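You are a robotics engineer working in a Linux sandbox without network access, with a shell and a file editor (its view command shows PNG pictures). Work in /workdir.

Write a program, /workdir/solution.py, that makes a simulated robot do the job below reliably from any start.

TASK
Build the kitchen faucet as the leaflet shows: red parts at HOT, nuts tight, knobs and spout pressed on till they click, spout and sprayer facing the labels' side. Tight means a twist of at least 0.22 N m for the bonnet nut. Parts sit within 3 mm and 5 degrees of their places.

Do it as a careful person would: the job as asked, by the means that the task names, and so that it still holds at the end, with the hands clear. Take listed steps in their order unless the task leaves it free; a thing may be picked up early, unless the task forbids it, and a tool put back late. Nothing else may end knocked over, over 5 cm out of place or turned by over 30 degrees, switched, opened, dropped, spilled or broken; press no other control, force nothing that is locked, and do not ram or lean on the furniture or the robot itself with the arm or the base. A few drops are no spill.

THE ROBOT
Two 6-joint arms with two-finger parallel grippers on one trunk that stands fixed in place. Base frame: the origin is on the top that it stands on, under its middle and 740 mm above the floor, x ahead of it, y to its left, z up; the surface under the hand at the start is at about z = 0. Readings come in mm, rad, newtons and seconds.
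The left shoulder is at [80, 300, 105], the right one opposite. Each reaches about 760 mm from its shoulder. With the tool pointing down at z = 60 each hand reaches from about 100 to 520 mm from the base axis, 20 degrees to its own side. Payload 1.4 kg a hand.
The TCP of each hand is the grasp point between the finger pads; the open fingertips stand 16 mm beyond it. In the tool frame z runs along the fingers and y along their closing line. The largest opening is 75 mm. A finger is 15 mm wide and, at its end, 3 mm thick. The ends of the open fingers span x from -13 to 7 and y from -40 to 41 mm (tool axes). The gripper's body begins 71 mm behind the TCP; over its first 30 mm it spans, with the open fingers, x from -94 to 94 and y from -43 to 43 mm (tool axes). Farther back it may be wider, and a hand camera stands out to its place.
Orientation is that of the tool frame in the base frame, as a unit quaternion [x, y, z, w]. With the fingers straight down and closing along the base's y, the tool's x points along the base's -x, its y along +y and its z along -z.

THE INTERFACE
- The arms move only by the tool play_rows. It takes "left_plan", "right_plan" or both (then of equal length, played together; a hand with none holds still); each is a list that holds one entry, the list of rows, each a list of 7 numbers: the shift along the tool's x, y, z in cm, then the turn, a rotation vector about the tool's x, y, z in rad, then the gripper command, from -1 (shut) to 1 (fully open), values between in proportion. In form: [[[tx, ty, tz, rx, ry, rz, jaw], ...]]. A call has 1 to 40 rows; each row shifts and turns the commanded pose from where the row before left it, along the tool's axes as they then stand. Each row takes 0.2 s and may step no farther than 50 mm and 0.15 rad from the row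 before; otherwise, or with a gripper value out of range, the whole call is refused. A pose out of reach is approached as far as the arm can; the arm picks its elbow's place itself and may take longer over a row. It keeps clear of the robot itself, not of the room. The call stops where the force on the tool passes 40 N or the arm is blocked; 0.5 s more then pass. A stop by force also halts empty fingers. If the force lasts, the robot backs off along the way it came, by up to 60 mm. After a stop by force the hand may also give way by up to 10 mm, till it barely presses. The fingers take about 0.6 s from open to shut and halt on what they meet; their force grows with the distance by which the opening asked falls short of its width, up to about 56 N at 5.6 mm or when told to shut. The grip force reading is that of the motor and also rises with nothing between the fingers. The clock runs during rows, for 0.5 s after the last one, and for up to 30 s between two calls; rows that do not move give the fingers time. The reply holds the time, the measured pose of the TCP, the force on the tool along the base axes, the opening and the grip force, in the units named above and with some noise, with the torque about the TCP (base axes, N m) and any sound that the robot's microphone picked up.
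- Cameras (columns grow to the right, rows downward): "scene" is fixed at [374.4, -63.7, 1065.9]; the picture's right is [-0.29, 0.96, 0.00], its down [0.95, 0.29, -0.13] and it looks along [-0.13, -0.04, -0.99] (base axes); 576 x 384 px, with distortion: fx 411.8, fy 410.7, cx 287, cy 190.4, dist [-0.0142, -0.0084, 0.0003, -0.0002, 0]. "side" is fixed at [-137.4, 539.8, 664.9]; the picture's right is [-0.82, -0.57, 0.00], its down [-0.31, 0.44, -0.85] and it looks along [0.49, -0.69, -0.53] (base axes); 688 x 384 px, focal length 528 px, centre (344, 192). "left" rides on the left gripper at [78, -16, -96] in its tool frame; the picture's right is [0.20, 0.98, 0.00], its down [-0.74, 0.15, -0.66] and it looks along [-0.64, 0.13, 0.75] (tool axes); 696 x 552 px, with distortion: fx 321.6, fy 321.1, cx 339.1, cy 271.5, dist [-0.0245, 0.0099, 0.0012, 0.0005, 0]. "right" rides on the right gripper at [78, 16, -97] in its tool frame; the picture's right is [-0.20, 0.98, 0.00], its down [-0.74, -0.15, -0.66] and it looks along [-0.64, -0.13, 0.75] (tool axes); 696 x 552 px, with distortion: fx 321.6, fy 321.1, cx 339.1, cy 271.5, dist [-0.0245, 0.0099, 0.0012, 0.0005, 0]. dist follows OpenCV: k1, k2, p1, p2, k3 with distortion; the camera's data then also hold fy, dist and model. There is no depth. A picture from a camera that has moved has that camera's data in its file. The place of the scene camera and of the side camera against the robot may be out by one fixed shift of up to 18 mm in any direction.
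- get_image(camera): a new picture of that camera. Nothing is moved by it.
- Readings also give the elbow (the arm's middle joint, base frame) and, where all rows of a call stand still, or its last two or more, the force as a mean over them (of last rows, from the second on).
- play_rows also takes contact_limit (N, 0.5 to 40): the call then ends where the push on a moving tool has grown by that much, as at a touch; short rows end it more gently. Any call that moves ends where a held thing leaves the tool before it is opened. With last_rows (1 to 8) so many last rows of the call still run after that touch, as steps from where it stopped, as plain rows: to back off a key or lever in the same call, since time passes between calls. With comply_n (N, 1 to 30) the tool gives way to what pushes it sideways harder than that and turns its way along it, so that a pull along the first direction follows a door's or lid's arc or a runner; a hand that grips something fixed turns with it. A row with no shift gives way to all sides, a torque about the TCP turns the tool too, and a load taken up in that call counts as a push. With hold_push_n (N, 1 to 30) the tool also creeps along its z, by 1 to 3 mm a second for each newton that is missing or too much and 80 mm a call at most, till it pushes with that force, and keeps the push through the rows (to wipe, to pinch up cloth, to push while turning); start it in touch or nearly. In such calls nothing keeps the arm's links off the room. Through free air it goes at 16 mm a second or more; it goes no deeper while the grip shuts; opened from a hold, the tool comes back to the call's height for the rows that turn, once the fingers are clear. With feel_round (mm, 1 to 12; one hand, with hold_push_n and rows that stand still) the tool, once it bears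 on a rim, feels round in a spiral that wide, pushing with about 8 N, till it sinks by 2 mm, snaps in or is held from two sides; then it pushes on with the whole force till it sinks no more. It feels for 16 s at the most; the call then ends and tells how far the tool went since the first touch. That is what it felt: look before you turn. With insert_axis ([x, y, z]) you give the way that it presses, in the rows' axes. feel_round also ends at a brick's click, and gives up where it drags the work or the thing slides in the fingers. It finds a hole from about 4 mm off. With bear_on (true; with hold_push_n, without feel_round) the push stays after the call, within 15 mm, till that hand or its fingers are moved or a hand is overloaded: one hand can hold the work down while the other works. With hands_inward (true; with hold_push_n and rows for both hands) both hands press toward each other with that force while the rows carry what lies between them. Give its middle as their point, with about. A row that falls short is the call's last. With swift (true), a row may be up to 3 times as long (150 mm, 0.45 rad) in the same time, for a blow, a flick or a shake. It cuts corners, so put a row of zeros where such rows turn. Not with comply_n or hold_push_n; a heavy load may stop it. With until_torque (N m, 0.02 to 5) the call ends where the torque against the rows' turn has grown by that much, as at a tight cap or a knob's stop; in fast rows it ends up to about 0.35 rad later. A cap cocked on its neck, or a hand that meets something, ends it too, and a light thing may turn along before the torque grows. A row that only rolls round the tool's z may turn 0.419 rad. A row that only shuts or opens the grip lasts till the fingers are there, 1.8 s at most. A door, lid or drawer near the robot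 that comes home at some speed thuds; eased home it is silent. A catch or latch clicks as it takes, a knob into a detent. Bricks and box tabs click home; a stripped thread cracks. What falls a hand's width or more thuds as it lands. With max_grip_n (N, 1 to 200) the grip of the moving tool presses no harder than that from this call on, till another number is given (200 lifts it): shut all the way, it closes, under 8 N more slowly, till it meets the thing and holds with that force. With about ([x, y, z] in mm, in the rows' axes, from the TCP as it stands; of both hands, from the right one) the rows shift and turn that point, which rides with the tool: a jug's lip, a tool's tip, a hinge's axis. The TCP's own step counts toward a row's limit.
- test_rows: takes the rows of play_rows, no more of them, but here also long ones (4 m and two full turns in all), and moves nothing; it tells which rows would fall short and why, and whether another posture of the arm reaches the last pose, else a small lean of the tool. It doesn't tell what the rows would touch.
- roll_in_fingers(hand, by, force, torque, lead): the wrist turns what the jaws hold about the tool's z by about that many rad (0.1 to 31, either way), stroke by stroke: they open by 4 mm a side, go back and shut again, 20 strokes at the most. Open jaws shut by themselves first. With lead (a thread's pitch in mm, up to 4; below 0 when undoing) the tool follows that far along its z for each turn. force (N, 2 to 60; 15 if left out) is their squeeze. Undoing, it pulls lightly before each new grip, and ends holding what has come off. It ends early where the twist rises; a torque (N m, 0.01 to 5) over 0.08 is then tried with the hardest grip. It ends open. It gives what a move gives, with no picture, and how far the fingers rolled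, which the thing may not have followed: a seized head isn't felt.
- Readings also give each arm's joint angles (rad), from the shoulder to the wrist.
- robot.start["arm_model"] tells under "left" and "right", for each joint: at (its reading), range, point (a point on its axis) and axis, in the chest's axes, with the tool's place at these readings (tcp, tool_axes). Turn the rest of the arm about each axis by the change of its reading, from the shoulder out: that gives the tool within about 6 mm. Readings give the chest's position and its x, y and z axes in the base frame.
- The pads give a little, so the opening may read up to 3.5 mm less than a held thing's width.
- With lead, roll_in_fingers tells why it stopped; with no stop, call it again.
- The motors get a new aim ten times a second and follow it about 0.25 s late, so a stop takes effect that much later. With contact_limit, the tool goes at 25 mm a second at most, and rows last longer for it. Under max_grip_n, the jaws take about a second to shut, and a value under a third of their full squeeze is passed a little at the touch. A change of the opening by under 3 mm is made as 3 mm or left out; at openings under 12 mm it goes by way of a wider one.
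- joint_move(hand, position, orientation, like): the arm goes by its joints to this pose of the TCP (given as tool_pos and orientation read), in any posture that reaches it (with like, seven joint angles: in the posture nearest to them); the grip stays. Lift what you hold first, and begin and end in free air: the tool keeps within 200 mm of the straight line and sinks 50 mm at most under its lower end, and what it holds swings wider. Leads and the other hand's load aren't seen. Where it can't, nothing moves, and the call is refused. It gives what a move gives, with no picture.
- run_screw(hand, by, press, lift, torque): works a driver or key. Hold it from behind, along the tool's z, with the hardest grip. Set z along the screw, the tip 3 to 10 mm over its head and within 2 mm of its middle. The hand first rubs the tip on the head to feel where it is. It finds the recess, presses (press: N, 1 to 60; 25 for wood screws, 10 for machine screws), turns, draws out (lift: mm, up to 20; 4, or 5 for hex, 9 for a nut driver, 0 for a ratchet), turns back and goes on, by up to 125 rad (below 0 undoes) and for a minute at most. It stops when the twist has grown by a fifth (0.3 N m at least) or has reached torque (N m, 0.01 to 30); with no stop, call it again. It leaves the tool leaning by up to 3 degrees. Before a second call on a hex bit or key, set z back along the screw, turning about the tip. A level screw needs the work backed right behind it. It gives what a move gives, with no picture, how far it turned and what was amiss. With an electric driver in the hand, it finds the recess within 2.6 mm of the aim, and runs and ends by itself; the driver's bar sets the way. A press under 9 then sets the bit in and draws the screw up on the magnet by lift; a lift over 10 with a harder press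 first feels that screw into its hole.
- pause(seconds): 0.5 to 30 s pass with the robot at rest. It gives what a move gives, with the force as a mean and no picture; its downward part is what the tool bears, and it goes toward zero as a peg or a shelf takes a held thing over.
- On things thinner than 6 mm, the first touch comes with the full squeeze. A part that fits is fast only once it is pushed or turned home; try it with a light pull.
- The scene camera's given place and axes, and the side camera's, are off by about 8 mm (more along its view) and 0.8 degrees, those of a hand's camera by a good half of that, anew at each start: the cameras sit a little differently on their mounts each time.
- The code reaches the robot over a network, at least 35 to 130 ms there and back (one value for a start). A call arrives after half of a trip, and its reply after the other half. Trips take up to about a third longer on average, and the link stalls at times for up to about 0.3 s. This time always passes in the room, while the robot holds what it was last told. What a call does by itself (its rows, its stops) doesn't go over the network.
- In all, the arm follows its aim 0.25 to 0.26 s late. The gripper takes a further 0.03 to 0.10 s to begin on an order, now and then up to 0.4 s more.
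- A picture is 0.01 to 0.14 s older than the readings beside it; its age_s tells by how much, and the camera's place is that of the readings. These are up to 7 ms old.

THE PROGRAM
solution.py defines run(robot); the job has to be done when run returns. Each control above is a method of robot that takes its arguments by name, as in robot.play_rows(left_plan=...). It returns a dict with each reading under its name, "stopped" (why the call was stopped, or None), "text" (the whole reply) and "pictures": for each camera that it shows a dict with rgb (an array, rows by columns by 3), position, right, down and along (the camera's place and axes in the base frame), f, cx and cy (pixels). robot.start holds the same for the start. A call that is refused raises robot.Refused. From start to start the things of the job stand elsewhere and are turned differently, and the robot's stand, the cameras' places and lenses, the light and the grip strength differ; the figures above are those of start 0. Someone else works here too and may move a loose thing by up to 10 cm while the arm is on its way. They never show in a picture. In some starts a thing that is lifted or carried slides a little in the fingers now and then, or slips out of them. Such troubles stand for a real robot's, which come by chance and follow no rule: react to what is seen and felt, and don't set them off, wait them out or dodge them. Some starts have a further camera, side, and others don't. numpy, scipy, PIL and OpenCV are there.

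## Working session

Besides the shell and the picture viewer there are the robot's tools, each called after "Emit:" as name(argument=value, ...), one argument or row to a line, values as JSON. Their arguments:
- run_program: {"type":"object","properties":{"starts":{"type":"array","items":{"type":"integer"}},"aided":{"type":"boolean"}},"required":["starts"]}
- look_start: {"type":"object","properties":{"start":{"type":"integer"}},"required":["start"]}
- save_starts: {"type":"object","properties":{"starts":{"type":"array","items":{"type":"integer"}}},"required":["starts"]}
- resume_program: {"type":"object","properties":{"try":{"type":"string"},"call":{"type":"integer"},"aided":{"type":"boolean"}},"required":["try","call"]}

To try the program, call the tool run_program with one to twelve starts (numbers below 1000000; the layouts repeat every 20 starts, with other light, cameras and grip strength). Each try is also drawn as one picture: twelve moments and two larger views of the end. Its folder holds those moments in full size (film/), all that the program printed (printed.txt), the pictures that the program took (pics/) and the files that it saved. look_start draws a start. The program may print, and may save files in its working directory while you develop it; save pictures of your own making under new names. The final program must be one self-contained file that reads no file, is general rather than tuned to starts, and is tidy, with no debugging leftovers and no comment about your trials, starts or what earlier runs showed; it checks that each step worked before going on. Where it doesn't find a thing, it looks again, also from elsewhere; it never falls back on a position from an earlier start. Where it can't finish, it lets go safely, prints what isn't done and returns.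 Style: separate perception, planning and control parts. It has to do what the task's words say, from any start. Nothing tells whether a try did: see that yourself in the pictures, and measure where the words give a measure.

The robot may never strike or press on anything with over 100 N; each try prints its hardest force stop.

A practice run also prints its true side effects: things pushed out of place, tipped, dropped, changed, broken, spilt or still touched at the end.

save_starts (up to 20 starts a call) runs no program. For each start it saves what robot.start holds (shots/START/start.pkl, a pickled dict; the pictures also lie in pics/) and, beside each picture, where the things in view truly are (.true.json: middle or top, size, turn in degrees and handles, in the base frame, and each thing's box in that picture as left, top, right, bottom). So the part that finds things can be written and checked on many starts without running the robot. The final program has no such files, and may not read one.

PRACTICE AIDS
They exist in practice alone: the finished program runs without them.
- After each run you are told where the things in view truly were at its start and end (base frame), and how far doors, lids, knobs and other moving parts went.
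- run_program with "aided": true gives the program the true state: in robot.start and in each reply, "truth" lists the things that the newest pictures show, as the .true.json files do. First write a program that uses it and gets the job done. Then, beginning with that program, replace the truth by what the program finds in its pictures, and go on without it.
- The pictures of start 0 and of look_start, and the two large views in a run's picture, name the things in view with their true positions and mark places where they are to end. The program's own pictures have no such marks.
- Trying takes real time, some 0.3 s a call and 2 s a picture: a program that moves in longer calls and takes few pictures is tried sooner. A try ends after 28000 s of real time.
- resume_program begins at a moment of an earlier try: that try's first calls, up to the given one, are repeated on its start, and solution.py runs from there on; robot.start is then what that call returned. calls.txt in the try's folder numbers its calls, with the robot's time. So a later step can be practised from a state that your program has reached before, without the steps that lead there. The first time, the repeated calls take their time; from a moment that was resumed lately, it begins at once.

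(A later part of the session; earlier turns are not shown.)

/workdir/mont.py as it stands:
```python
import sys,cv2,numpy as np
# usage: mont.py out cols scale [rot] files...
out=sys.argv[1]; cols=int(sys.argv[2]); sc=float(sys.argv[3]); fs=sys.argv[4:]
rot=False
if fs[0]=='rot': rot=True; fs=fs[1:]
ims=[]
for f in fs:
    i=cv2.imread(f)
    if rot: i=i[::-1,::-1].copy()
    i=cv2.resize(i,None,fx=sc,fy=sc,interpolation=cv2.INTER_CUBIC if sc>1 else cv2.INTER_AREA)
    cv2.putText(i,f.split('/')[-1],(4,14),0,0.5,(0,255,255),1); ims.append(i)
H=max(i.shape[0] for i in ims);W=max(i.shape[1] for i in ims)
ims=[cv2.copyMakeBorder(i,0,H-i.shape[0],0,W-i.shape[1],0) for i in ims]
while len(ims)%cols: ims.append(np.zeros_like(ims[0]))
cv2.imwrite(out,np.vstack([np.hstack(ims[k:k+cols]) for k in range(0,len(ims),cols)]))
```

Emit:
run_program(
  starts=[900,902,903,904,905,908],
)

```text
start 900: the program ran to its end; ended at 986 s after 562 calls; force stops 0; side effects: none; picture: runs/053_start900/film.png
truly, at the start (base frame, mm): deck plate middle [219.0, -155.0, 13.0], turned 130.0 degrees; red cartridge middle [63.0, -55.0, 27.0], turned 13.0 degrees; blue cartridge middle [349.0, 22.0, 27.0], turned -97.0 degrees; spout ring middle [233.0, -355.0, 8.0], turned -36.0 degrees; side sprayer middle [457.0, -458.0, 60.0], turned 77.0 degrees; bonnet nut middle [249.0, 62.0, 6.0], turned -86.0 degrees; red knob middle [441.0, -144.0, 19.0], turned -178.0 degrees; bonnet nut middle [363.0, 127.0, 6.0], turned -76.0 degrees; blue knob middle [452.0, 14.0, 19.0], turned 61.0 degrees; spout middle [352.0, -420.0, 101.0], turned 162.0 degrees; panel cover middle [345.0, 245.0, 30.0], turned -180.0 degrees; cover rest middle [345.0, 245.0, 9.0], turned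 -90.0 degrees; faucet leaflet middle [615.0, -228.0, 133.0], turned -91.0 degrees; parts holder middle [281.0, -461.0, 15.0], turned -108.0 degrees; panel leaflet middle [614.0, 520.0, 133.0], turned -90.0 degrees
truly, at the end (base frame, mm): deck plate middle [375.0, -194.0, 58.0], turned 90.0 degrees; red cartridge middle [375.0, -94.0, 80.0], turned -93.0 degrees; blue cartridge middle [375.0, -297.0, 80.0], turned -93.0 degrees; spout ring middle [374.0, -195.0, 78.0], turned -39.0 degrees; side sprayer middle [370.0, -367.0, 89.0], turned -90.0 degrees; bonnet nut middle [375.0, -297.0, 77.0], turned -164.0 degrees; red knob middle [375.0, -94.0, 107.0], turned -147.0 degrees; bonnet nut middle [375.0, -93.0, 77.0], turned -125.0 degrees; blue knob middle [375.0, -297.0, 107.0], turned 92.0 degrees; spout middle [316.0, -195.0, 149.0], turned -90.0 degrees; parts holder middle [281.0, -461.0, 15.0], turned -108.0 degrees
The faucet is built.

start 902: the program ran to its end; ended at 1169 s after 627 calls; force stops 0; side effects: none; picture: runs/053_start902/film.png
truly, at the start (base frame, mm): deck plate middle [207.0, -86.0, 13.0], turned -91.0 degrees; red cartridge middle [272.0, -175.0, 27.0], turned -4.0 degrees; blue cartridge middle [500.0, 38.0, 27.0], turned 62.0 degrees; spout ring middle [228.0, -394.0, 8.0], turned -53.0 degrees; side sprayer middle [329.0, -431.0, 60.0], turned -169.0 degrees; bonnet nut middle [83.0, 9.0, 6.0], turned -129.0 degrees; red knob middle [444.0, 139.0, 19.0], turned -117.0 degrees; bonnet nut middle [220.0, 124.0, 6.0], turned -86.0 degrees; blue knob middle [573.0, 193.0, 19.0], turned 135.0 degrees; spout middle [429.0, -284.0, 101.0], turned 175.0 degrees; panel cover middle [345.0, 345.0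, 30.0], turned -180.0 degrees; parts holder middle [369.0, -340.0, 15.0], turned -95.0 degrees; cover rest middle [345.0, 345.0, 9.0], turned -90.0 degrees; faucet leaflet middle [595.0, -216.0, 133.0], turned -85.0 degrees; panel leaflet middle [614.0, 620.0, 133.0], turned -90.0 degrees
truly, at the end (base frame, mm): deck plate middle [376.0, -94.0, 58.0], turned -90.0 degrees; red cartridge middle [375.0, 7.0, 80.0], turned -93.0 degrees; blue cartridge middle [375.0, -197.0, 80.0], turned 88.0 degrees; spout ring middle [375.0, -95.0, 78.0], turned 126.0 degrees; side sprayer middle [369.0, -267.0, 89.0], turned -90.0 degrees; bonnet nut middle [375.0, -197.0, 77.0], turned 1.0 degrees; red knob middle [375.0, 7.0, 107.0], turned -60.0 degrees; bonnet nut middle [375.0, 7.0, 77.0], turned -117.0 degrees; blue knob middle [375.0, -197.0, 107.0], turned 89.0 degrees; spout middle [316.0, -95.0, 149.0], turned -90.0 degrees; panel cover middle [345.0, 345.0, 30.0], turned -180.0 degrees
blue cartridge: the fingers met something at the blue cartridge
The faucet is built.

start 903: the program ran to its end; ended at 1121 s after 595 calls; force stops 0; side effects: none; picture: runs/053_start903/film.png
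truly, at the start (base frame, mm): deck plate middle [183.0, -95.0, 13.0], turned -136.0 degrees; red cartridge middle [355.0, 224.0, 27.0], turned 99.0 degrees; blue cartridge middle [210.0, 213.0, 27.0], turned -21.0 degrees; spout ring middle [195.0, -291.0, 8.0], turned 132.0 degrees; side sprayer middle [289.0, -357.0, 60.0], turned 148.0 degrees; bonnet nut middle [274.0, 262.0, 6.0], turned 23.0 degrees; red knob middle [316.0, 120.0, 19.0], turned 88.0 degrees; bonnet nut middle [191.0, 156.0, 6.0], turned -161.0 degrees; blue knob middle [440.0, 251.0, 19.0], turned 20.0 degrees; spout middle [387.0, -250.0, 100.0], turned -178.0 degrees; parts holder middle [334.0, -313.0, 15.0], turned -88.0 degrees; panel cover middle [295.0, 395.0, 30.0], turned -180.0 degrees; cover rest middle [295.0, 395.0, 9.0], turned -90.0 degrees; faucet leaflet middle [564.0, -47.0, 133.0], turned -90.0 degrees; panel leaflet middle [564.0, 670.0, 133.0], turned -90.0 degrees
truly, at the end (base frame, mm): deck plate middle [326.0, -45.0, 58.0], turned -90.0 degrees; red cartridge middle [325.0, 57.0, 80.0], turned 87.0 degrees; blue cartridge middle [325.0, -146.0, 80.0], turned -92.0 degrees; spout ring middle [325.0, -45.0, 78.0], turned 42.0 degrees; side sprayer middle [320.0, -217.0, 89.0], turned -90.0 degrees; bonnet nut middle [325.0, 57.0, 77.0], turned -102.0 degrees; red knob middle [325.0, 57.0, 107.0], turned 162.0 degrees; bonnet nut middle [325.0, -147.0, 77.0], turned -122.0 degrees; blue knob middle [325.0, -146.0, 107.0], turned -25.0 degrees; spout middle [266.0, -44.0, 149.0], turned -91.0 degrees; panel cover middle [295.0, 395.0, 30.0], turned -180.0 degrees; cover rest middle [295.0, 395.0, 9.0], turned -90.0 degrees
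deck plate: the deck plate is stuck, or slid in the fingers
The faucet is built.

start 904: the program ran to its end; ended at 1180 s after 609 calls; force stops 0; side effects: none; picture: runs/053_start904/film.png
truly, at the start (base frame, mm): deck plate middle [186.0, -126.0, 13.0], turned 61.0 degrees; red cartridge middle [281.0, 165.0, 27.0], turned -110.0 degrees; blue cartridge middle [319.0, -43.0, 27.0], turned -164.0 degrees; spout ring middle [209.0, -350.0, 8.0], turned 57.0 degrees; side sprayer middle [426.0, -404.0, 60.0], turned -112.0 degrees; bonnet nut middle [251.0, 93.0, 6.0], turned -44.0 degrees; red knob middle [403.0, 141.0, 19.0], turned -180.0 degrees; bonnet nut middle [349.0, 272.0, 6.0], turned 161.0 degrees; blue knob middle [446.0, 242.0, 19.0], turned 42.0 degrees; spout middle [451.0, -272.0, 101.0], turned 173.0 degrees; parts holder middle [388.0, -325.0, 15.0], turned -97.0 degrees; panel cover middle [345.0, 395.0, 30.0], turned -180.0 degrees; cover rest middle [345.0, 395.0, 9.0], turned -90.0 degrees; faucet leaflet middle [607.0, -90.0, 133.0], turned -90.0 degrees; panel leaflet middle [614.0, 670.0, 133.0], turned -90.0 degrees
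truly, at the end (base frame, mm): deck plate middle [375.0, -46.0, 58.0], turned 90.0 degrees; blue cartridge middle [375.0, -147.0, 80.0], turned -93.0 degrees; spout ring middle [375.0, -45.0, 78.0], turned 27.0 degrees; side sprayer middle [369.0, -217.0, 89.0], turned -91.0 degrees; bonnet nut middle [375.0, -147.0, 77.0], turned -166.0 degrees; red knob middle [375.0, 56.0, 107.0], turned -105.0 degrees; bonnet nut middle [375.0, 57.0, 77.0], turned -158.0 degrees; blue knob middle [375.0, -147.0, 107.0], turned -4.0 degrees; spout middle [316.0, -45.0, 149.0], turned -90.0 degrees; panel cover middle [345.0, 395.0, 30.0], turned -180.0 degrees; cover rest middle [345.0, 395.0, 9.0], turned -90.0 degrees
The faucet is built.

start 905: the program ran to its end; ended at 1055 s after 541 calls; force stops 0; side effects: none; picture: runs/053_start905/film.png
truly, at the start (base frame, mm): deck plate middle [257.0, -130.0, 13.0], turned 96.0 degrees; red cartridge middle [160.0, -85.0, 27.0], turned -21.0 degrees; blue cartridge middle [165.0, 91.0, 27.0], turned 167.0 degrees; spout ring middle [171.0, -237.0, 8.0], turned -164.0 degrees; side sprayer middle [247.0, -362.0, 60.0], turned -85.0 degrees; bonnet nut middle [239.0, 185.0, 6.0], turned -120.0 degrees; red knob middle [356.0, 99.0, 19.0], turned 84.0 degrees; bonnet nut middle [84.0, 109.0, 6.0], turned 65.0 degrees; blue knob middle [278.0, 96.0, 19.0], turned 105.0 degrees; spout middle [451.0, -342.0, 100.0], turned 177.0 degrees; panel cover middle [345.0, 345.0, 30.0], turned -180.0 degrees; cover rest middle [345.0, 345.0, 9.0], turned -90.0 degrees; parts holder middle [392.0, -400.0, 15.0], turned -93.0 degrees; faucet leaflet middle [594.0, -23.0, 133.0], turned -86.0 degrees; panel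 leaflet middle [614.0, 620.0, 133.0], turned -90.0 degrees
truly, at the end (base frame, mm): deck plate middle [376.0, -94.0, 58.0], turned 90.0 degrees; red cartridge middle [375.0, 7.0, 80.0], turned 87.0 degrees; blue cartridge middle [375.0, -196.0, 80.0], turned 87.0 degrees; spout ring middle [374.0, -96.0, 78.0], turned -62.0 degrees; side sprayer middle [369.0, -266.0, 89.0], turned -90.0 degrees; bonnet nut middle [375.0, 7.0, 77.0], turned -112.0 degrees; red knob middle [375.0, 7.0, 107.0], turned 130.0 degrees; bonnet nut middle [375.0, -197.0, 77.0], turned 4.0 degrees; blue knob middle [375.0, -196.0, 107.0], turned 17.0 degrees; spout middle [316.0, -95.0, 149.0], turned -90.0 degrees
The faucet is built.

start 908: the program ran to its end; ended at 3457 s after 1116 calls; force stops 0; side effects: none; picture: runs/053_start908/film.png
truly, at the start (base frame, mm): deck plate middle [245.0, -21.0, 13.0], turned -124.0 degrees; red cartridge middle [419.0, 163.0, 27.0], turned 114.0 degrees; blue cartridge middle [445.0, -38.0, 27.0], turned 103.0 degrees; spout ring middle [213.0, -196.0, 8.0], turned -169.0 degrees; side sprayer middle [222.0, -293.0, 60.0], turned -175.0 degrees; bonnet nut middle [203.0, 143.0, 6.0], turned 111.0 degrees; red knob middle [232.0, 211.0, 19.0], turned 168.0 degrees; bonnet nut middle [304.0, 299.0, 6.0], turned 98.0 degrees; blue knob middle [600.0, 267.0, 19.0], turned 137.0 degrees; spout middle [440.0, -218.0, 101.0], turned -173.0 degrees; parts holder middle [393.0, -285.0, 15.0], turned -83.0 degrees; panel cover middle [345.0, 445.0, 30.0], turned -180.0 degrees; cover rest middle [345.0, 445.0, 9.0], turned -90.0 degrees; faucet leaflet middle [613.0, -15.0, 133.0], turned -89.0 degrees
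truly, at the end (base frame, mm): deck plate middle [375.0, 6.0, 58.0], turned -90.0 degrees; red cartridge middle [375.0, 107.0, 80.0], turned 87.0 degrees; blue cartridge middle [375.0, -97.0, 80.0], turned 88.0 degrees; spout ring middle [376.0, 6.0, 78.0], turned -119.0 degrees; side sprayer middle [222.0, -293.0, 60.0], turned -175.0 degrees; bonnet nut middle [375.0, -97.0, 77.0], turned 78.0 degrees; red knob middle [375.0, 107.0, 107.0], turned -118.0 degrees; bonnet nut middle [375.0, 107.0, 77.0], turned 77.0 degrees; blue knob middle [375.0, -97.0, 107.0], turned 138.0 degrees; spout middle [285.0, -4.0, 138.0], turned -84.0 degrees; panel cover middle [345.0, 445.0, 30.0], turned -180.0 degrees; cover rest middle [345.0, 445.0, 9.0], turned -90.0 degrees
spout ring: stopped in row 4 (right hand): the held thing left the tool; the commanded pose is now the measured one
spout: the spout is not where it was
spout: how the spout lies is not clear
spout: how the spout lies is not clear
spout: how the spout lies is not clear
spout: how the spout lies is not clear
spout: how the spout lies is not clear
spout: how the spout lies is not clear
spout: how the spout lies is not clear
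spout: how the spout lies is not clear
spout: how the spout lies is not clear
Not done: spout, side sprayer
```

```bash
cd /workdir
ls runs/053_start908 runs/053_start908/film; ls runs/053_start908/pics | wc -l; grep -n "" runs/053_start908/calls.txt | sed -n 400,560p | cut -c1-220
```

```text
runs/053_start908:
calls.txt
film
film.png
pics
printed.txt
solution.py

runs/053_start908/film:
00_0s.png
01_85s.png
02_182s.png
03_293s.png
04_461s.png
05_709s.png
06_1100s.png
07_1383s.png
08_1723s.png
09_2137s.png
10_2988s.png
11_3457s.png
642
400:400 768.9 s play_rows
401:401 770.0 s play_rows
402:402 772.0 s play_rows
403:403 772.8 s play_rows
404:404 773.6 s play_rows
405:405 774.6 s play_rows
406:406 775.8 s play_rows
407:407 775.9 s get_image
408:408 777.6 s play_rows
409:409 781.7 s play_rows
410:410 781.8 s get_image
411:411 783.4 s play_rows
412:412 784.4 s play_rows
413:413 784.5 s get_image
414:414 786.9 s play_rows
415:415 788.8 s play_rows
416:416 790.1 s play_rows
417:417 791.6 s play_rows
418:418 793.1 s play_rows
419:419 793.9 s play_rows
420:420 794.7 s play_rows
421:421 795.7 s play_rows
422:422 796.5 s joint_move
423:423 797.5 s play_rows
424:424 798.7 s play_rows
425:425 804.1 s play_rows
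426:426 805.1 s play_rows
427:427 805.2 s get_image
428:428 807.2 s play_rows
429:429 807.3 s get_image
430:430 809.3 s play_rows
431:431 809.4 s get_image
432:432 815.0 s play_rows
433:433 815.1 s get_image
434:434 817.0 s play_rows
435:435 817.1 s get_image
436:436 818.9 s play_rows
437:437 819.0 s get_image
438:438 820.8 s play_rows
439:439 820.9 s get_image
440:440 823.1 s play_rows
441:441 823.2 s get_image
442:442 824.6 s joint_move
443:443 833.0 s play_rows
444:444 834.0 s play_rows
445:445 834.1 s get_image
446:446 839.3 s play_rows
447:447 839.4 s get_image
448:448 841.2 s play_rows
449:449 841.3 s get_image
450:450 843.1 s play_rows
451:451 843.1 s get_image
452:452 845.0 s play_rows
453:453 845.0 s get_image
454:454 847.5 s play_rows
455:455 847.5 s get_image
456:456 863.2 s joint_move
457:457 871.9 s play_rows
458:458 871.9 s get_image
459:459 891.9 s play_rows
460:460 892.0 s get_image
461:461 910.4 s play_rows
462:462 910.5 s get_image
463:463 912.2 s play_rows
464:464 913.2 s play_rows
465:465 913.3 s get_image
466:466 914.9 s play_rows
467:467 916.6 s play_rows
468:468 918.0 s play_rows
469:469 918.1 s get_image
470:470 922.5 s play_rows
471:471 922.6 s get_image
472:472 923.9 s play_rows
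473:473 924.8 s play_rows
474:474 926.8 s play_rows
475:475 926.9 s get_image
476:476 929.2 s play_rows
477:477 931.2 s play_rows
478:478 933.2 s play_rows
479:479 933.3 s get_image
480:480 935.6 s play_rows
481:481 937.5 s play_rows
482:482 939.5 s play_rows
483:483 940.9 s play_rows
484:484 940.9 s get_image
485:485 942.1 s play_rows
486:486 943.1 s play_rows
487:487 944.1 s play_rows
488:488 944.2 s get_image
489:489 945.6 s play_rows
490:490 953.3 s play_rows
491:491 953.4 s get_image
492:492 954.9 s play_rows
493:493 955.9 s play_rows
494:494 957.8 s play_rows
495:495 959.8 s play_rows
496:496 959.9 s get_image
497:497 962.2 s play_rows
498:498 963.8 s play_rows
499:499 964.8 s play_rows
500:500 970.5 s play_rows
501:501 976.3 s play_rows
502:502 977.5 s play_rows
503:503 977.6 s get_image
504:504 983.1 s play_rows
505:505 983.2 s get_image
506:506 984.3 s play_rows
507:507 985.1 s play_rows
508:508 987.1 s play_rows
509:509 987.2 s get_image
510:510 989.8 s play_rows
511:511 991.8 s play_rows
512:512 993.8 s play_rows
513:513 993.9 s get_image
514:514 996.3 s play_rows
515:515 997.9 s play_rows
516:516 999.5 s play_rows
517:517 1000.6 s play_rows
518:518 1000.8 s get_image
519:519 1002.0 s play_rows
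520:520 1002.8 s joint_move
521:521 1004.8 s play_rows
522:522 1006.8 s play_rows
523:523 1008.8 s play_rows
524:524 1008.9 s get_image
525:525 1011.3 s play_rows
526:526 1012.5 s play_rows
527:527 1013.8 s play_rows
528:528 1015.3 s play_rows
529:529 1016.6 s play_rows
530:530 1016.7 s get_image
531:531 1018.1 s play_rows
532:532 1018.9 s joint_move
533:533 1020.9 s play_rows
534:534 1022.9 s play_rows
535:535 1024.9 s play_rows
536:536 1025.0 s get_image
537:537 1027.4 s play_rows
538:538 1028.8 s play_rows
539:539 1030.0 s play_rows
540:540 1030.1 s get_image
541:541 1031.4 s play_rows
542:542 1032.2 s joint_move
543:543 1034.2 s play_rows
544:544 1036.2 s play_rows
545:545 1038.2 s play_rows
546:546 1038.2 s get_image
547:547 1040.7 s play_rows
548:548 1042.7 s play_rows
549:549 1044.6 s play_rows
550:550 1046.5 s play_rows
551:551 1047.7 s play_rows
552:552 1048.9 s play_rows
553:553 1049.8 s play_rows
554:554 1049.9 s get_image
555:555 1051.8 s play_rows
556:556 1052.7 s play_rows
557:557 1053.6 s play_rows
558:558 1053.7 s get_image
559:559 1055.4 s play_rows
560:560 1056.2 s play_rows
```

View /workdir/runs/053_start908/film.png

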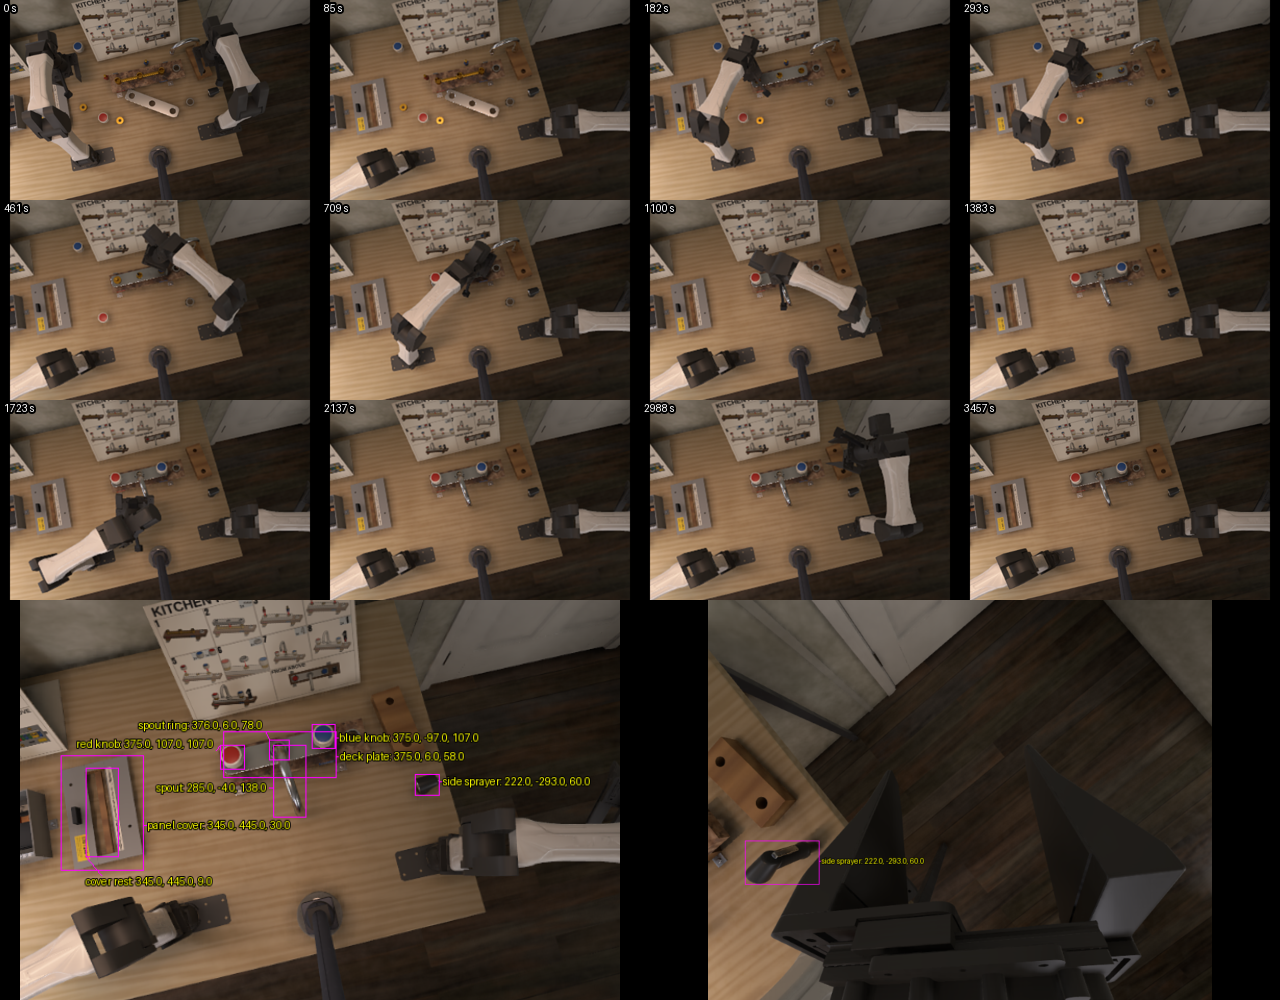

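```bash
cd /workdir && grep -n "" runs/053_start908/calls.txt | sed -n 560,620p | cut -c1-120 | cut -d: -f2- | paste - - - ; ls runs/053_start908/pics | grep png | sed -n 115,190p | tr '\n' ' '; cat crop; cat dev/crop.py | head -30
```

```text
560 1056.2 s play_rows	561 1057.0 s joint_move	562 1058.4 s play_rows
563 1059.4 s play_rows	564 1059.5 s get_image	565 1060.8 s play_rows
566 1062.5 s play_rows	567 1062.5 s get_image	568 1063.8 s play_rows
569 1065.0 s play_rows	570 1066.0 s play_rows	571 1068.0 s play_rows
572 1068.1 s get_image	573 1070.6 s play_rows	574 1072.6 s play_rows
575 1074.3 s play_rows	576 1075.3 s play_rows	577 1076.9 s play_rows
578 1078.3 s play_rows	579 1079.7 s play_rows	580 1081.0 s play_rows
581 1082.4 s play_rows	582 1086.2 s play_rows	583 1087.6 s play_rows
584 1089.8 s play_rows	585 1091.0 s play_rows	586 1092.6 s play_rows
587 1094.0 s play_rows	588 1095.4 s play_rows	589 1096.6 s play_rows
590 1099.8 s play_rows	591 1100.8 s play_rows	592 1101.8 s play_rows
593 1103.0 s play_rows	594 1103.1 s get_image	595 1104.7 s play_rows
596 1105.5 s play_rows	597 1106.5 s play_rows	598 1107.7 s play_rows
599 1109.9 s play_rows	600 1110.0 s get_image	601 1117.9 s play_rows
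602 1119.2 s joint_move	603 1126.5 s play_rows	604 1126.6 s get_image
605 1134.7 s play_rows	606 1136.0 s joint_move	607 1143.6 s play_rows
608 1143.6 s get_image	609 1147.7 s play_rows	610 1148.8 s play_rows
611 1148.9 s get_image	612 1150.9 s play_rows	613 1151.0 s get_image
614 1153.0 s play_rows	615 1153.1 s get_image	616 1161.7 s play_rows
617 1162.7 s play_rows	618 1162.8 s get_image	619 1164.6 s play_rows
620 1164.7 s get_image		
182_left.png 187_left.png 191_left.png 194_left.png 198_left.png 246_left.png 253_right.png 256_right.png 261_right.png 264_right.png 267_right.png 271_right.png 275_right.png 279_right.png 282_right.png 286_right.png 337_right.png 344_left.png 348_left.png 353_left.png 355_left.png 358_left.png 362_left.png 367_left.png 372_left.png 375_left.png 380_left.png 393_left.png 396_left.png 399_left.png 405_left.png 408_left.png 412_left.png 416_left.png 423_left.png 428_left.png 436_right.png 440_right.png 452_right.png 455_right.png 458_right.png 473_right.png 475_right.png 477_right.png 479_right.png 481_right.png 483_right.png 485_right.png 487_right.png 492_left.png 494_left.png 496_left.png 498_left.png 500_left.png 502_left.png 505_right.png 508_right.png 510_right.png 513_right.png 517_right.png 519_right.png 523_right.png 527_right.png 533_right.png 537_right.png 540_right.png 545_right.png 552_right.png 554_right.png 558_right.png 563_right.png 568_right.png 574_right.png 580_right.png 586_right.png 590_right.png #!/usr/bin/env python3
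# crop cols scale x0 y0 x1 y1 RUN n n n  -> tmp/a.png from overlay jpgs
import sys,cv2,numpy as np,glob
cols,sc=int(sys.argv[1]),float(sys.argv[2]);b=[int(a) for a in sys.argv[3:7]];ims=[];run=None
import os
if os.path.exists('/workdir/tmp/a.png'): os.remove('/workdir/tmp/a.png')
for a in sys.argv[7:]:
    if '_' in a: run=a;continue
    f=min(glob.glob(f'/workdir/runs/{run}/o*.jpg'),key=lambda f:abs(int(f[-8:-4])-int(a)-.1));a=f[-8:-4]
    i=cv2.imread(f)[b[1]:b[3],b[0]:b[2]]
    i=cv2.resize(i,None,fx=sc,fy=sc,interpolation=cv2.INTER_AREA if sc<1 else cv2.INTER_CUBIC);cv2.putText(i,run[:3]+run[9:]+':'+a,(4,14),0,0.5,(0,255,255),1);ims.append(i)
while len(ims)%cols: ims.append(np.zeros_like(ims[0]))
cv2.imwrite('/workdir/tmp/a.png',np.vstack([np.hstack(ims[k:k+cols]) for k in range(0,len(ims),cols)]))
import sys,cv2,numpy as np
# crop.py cols scale x0 y0 x1 y1 files -> tmp/a.png
cols,sc=int(sys.argv[1]),float(sys.argv[2]);b=[int(a) for a in sys.argv[3:7]];ims=[]
for f in sys.argv[7:]:
    i=cv2.resize(cv2.imread(f)[b[1]:b[3],b[0]:b[2]],None,fx=sc,fy=sc,interpolation=cv2.INTER_AREA if sc<1 else cv2.INTER_CUBIC);cv2.putText(i,f.split('/')[-1],(4,14),0,0.5,(0,255,255),1);ims.append(i)
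while len(ims)%cols: ims.append(np.zeros_like(ims[0]))
cv2.imwrite('/workdir/tmp/a.png',np.vstack([np.hstack(ims[k:k+cols]) for k in range(0,len(ims),cols)]))
```

```bash
cd /workdir && cat tmp/pp.py; python3 - <<'E'
import glob
calls=[l.split() for l in open('runs/053_start908/calls.txt') if 'get_image' in l]
pics=sorted([p for p in glob.glob('runs/053_start908/pics/*.png') if '/000_' not in p],key=lambda p:int(p.split('/')[-1].split('_')[0]))
print(len(calls),len(pics))
for c,p in zip(calls,pics):
    if 455<int(c[0])<650: print(c[0],c[1],p.split('/')[-1],end=' | ')
E
```

```text
import sys,glob,cv2,numpy as np
def pic(run,n):
    calls=[l.split() for l in open(f'/workdir/runs/{run}/calls.txt')]
    k=sum(1 for c in calls if c[0].isdigit() and int(c[0])<=n and c[-1]=='get_image')
    fs=sorted((f for f in glob.glob(f'/workdir/runs/{run}/pics/*.png') if not f.split('/')[-1].startswith('000')),key=lambda f:int(f.split('/')[-1].split('_')[0]))
    return fs[k-1]
if __name__=='__main__':
    ims=[]
    for run,a,b in (('031_start5',479,481),('031_start10',448,450)):
        A,B=(cv2.imread(pic(run,n))[::-1,::-1] for n in (a,b));print(pic(run,a),pic(run,b))
        e=cv2.Canny(cv2.GaussianBlur(A,(0,0),1),20,50);C=B.copy();C[e>0]=(0,255,0)
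        ims.append(np.hstack([cv2.resize(x[220:552,280:660],None,fx=2,fy=2) for x in (A,C)]))
    cv2.imwrite('/workdir/tmp/a.png',np.vstack(ims))
317 317
458 871.9 505_right.png | 460 892.0 508_right.png | 462 910.5 510_right.png | 465 913.3 513_right.png | 469 918.1 517_right.png | 471 922.6 519_right.png | 475 926.9 523_right.png | 479 933.3 527_right.png | 484 940.9 533_right.png | 488 944.2 537_right.png | 491 953.4 540_right.png | 496 959.9 545_right.png | 503 977.6 552_right.png | 505 983.2 554_right.png | 509 987.2 558_right.png | 513 993.9 563_right.png | 518 1000.8 568_right.png | 524 1008.9 574_right.png | 530 1016.7 580_right.png | 536 1025.0 586_right.png | 540 1030.1 590_right.png | 546 1038.2 596_right.png | 554 1049.9 605_right.png | 558 1053.7 609_right.png | 564 1059.5 615_right.png | 567 1062.5 618_right.png | 572 1068.1 623_right.png | 594 1103.1 646_right.png | 600 1110.0 652_right.png | 604 1126.6 656_left.png | 608 1143.6 660_right.png | 611 1148.9 663_right.png | 613 1151.0 665_right.png | 615 1153.1 667_right.png | 618 1162.8 671_right.png | 620 1164.7 673_right.png | 622 1166.5 675_right.png | 624 1168.4 677_right.png | 626 1170.1 679_right.png | 631 1182.9 684_left.png | 633 1189.6 686_left.png | 635 1191.5 688_left.png | 637 1193.4 690_left.png | 639 1195.3 692_left.png | 641 1197.4 694_left.png | 645 1231.9 699_left.png | 647 1237.2 701_left.png | 649 1239.1 703_left.png | 
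```

```bash
cd /workdir && P=runs/053_start908/pics; python3 mont.py tmp/a.png 4 0.6 $P/552_right.png $P/554_right.png $P/558_right.png $P/563_right.png $P/568_right.png $P/574_right.png $P/580_right.png $P/586_right.png $P/590_right.png $P/596_right.png $P/605_right.png $P/609_right.png $P/615_right.png $P/618_right.png $P/623_right.png $P/646_right.png
```

```text
(no output)
```

View /workdir/tmp/a.png

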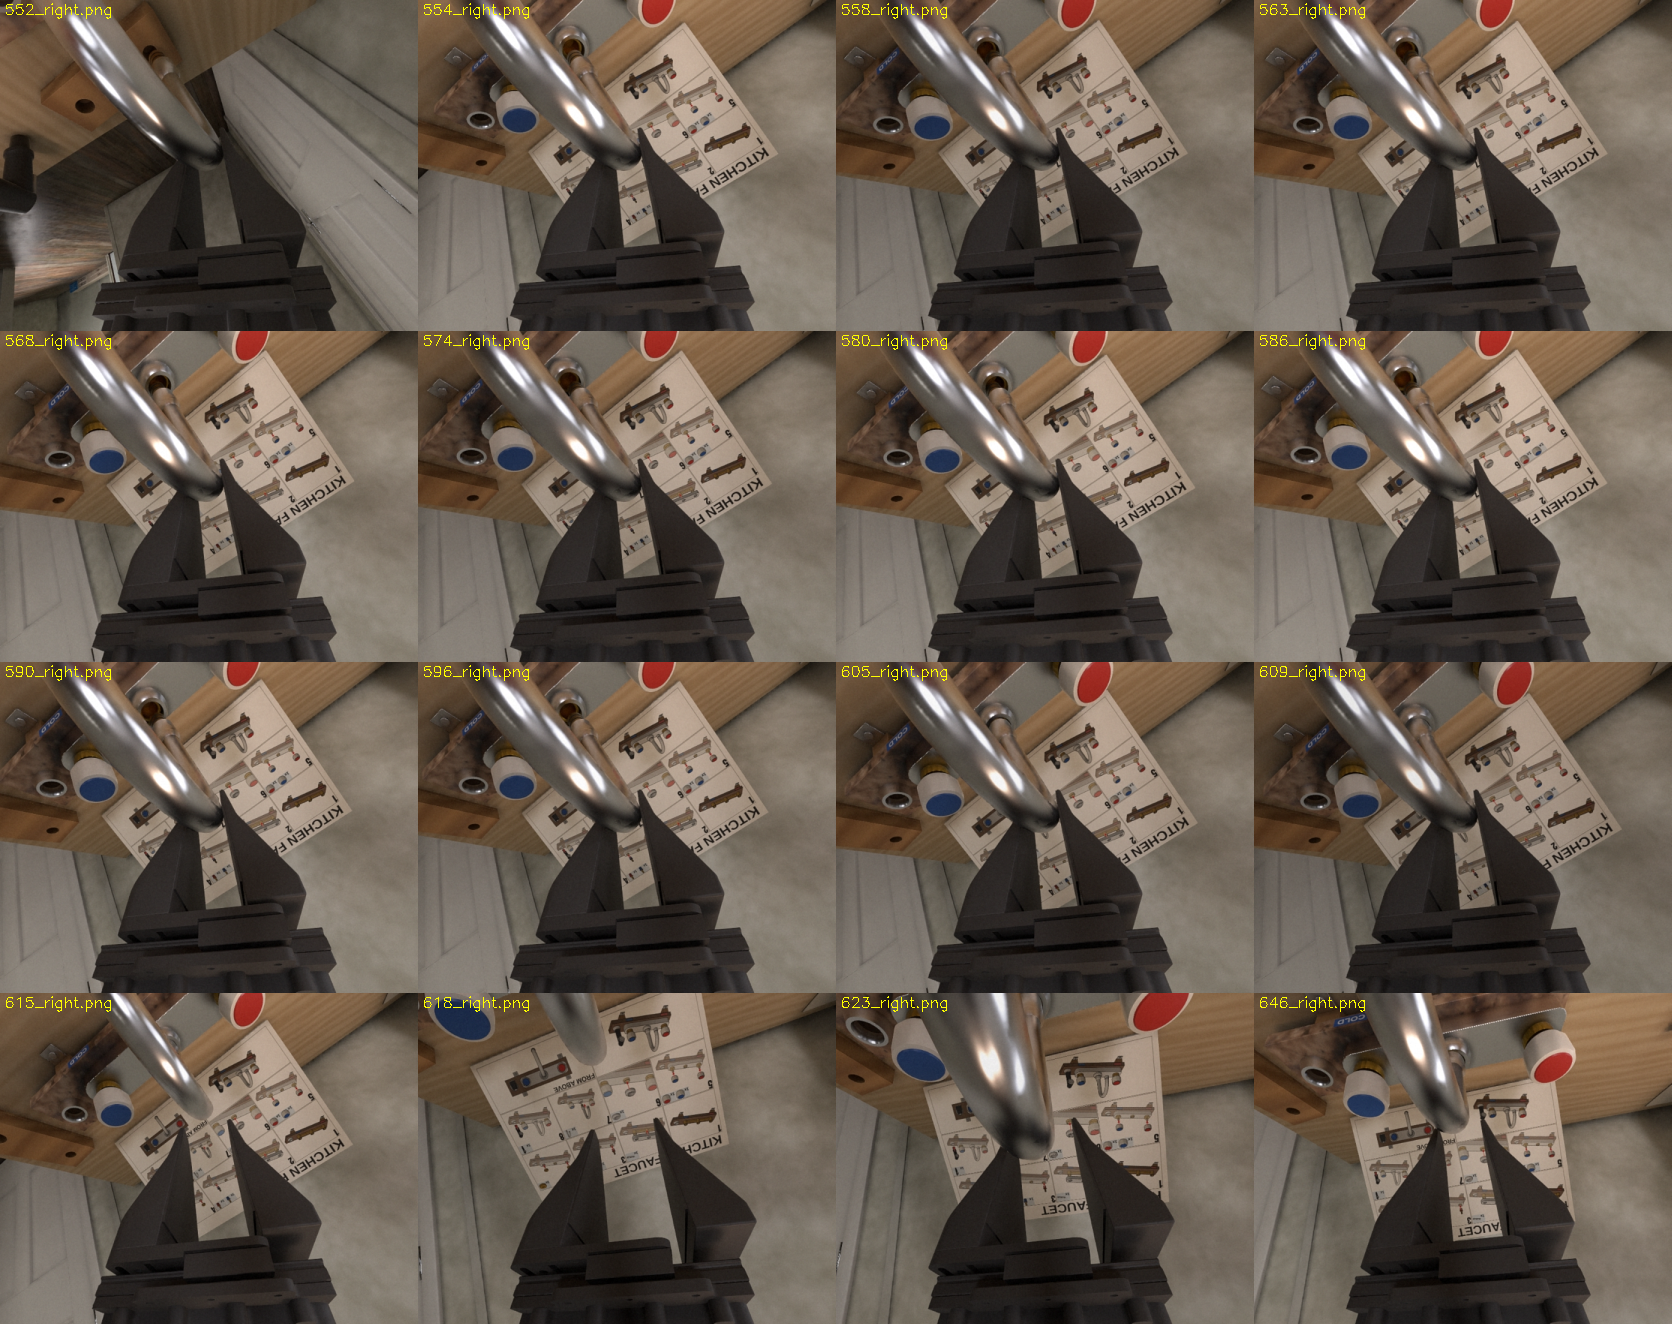

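```bash
cd /workdir && P=runs/053_start908/pics; python3 mont.py tmp/a.png 3 0.85 $P/623_right.png $P/646_right.png $P/652_right.png $P/656_left.png $P/660_right.png $P/699_left.png
```

```text
(no output)
```

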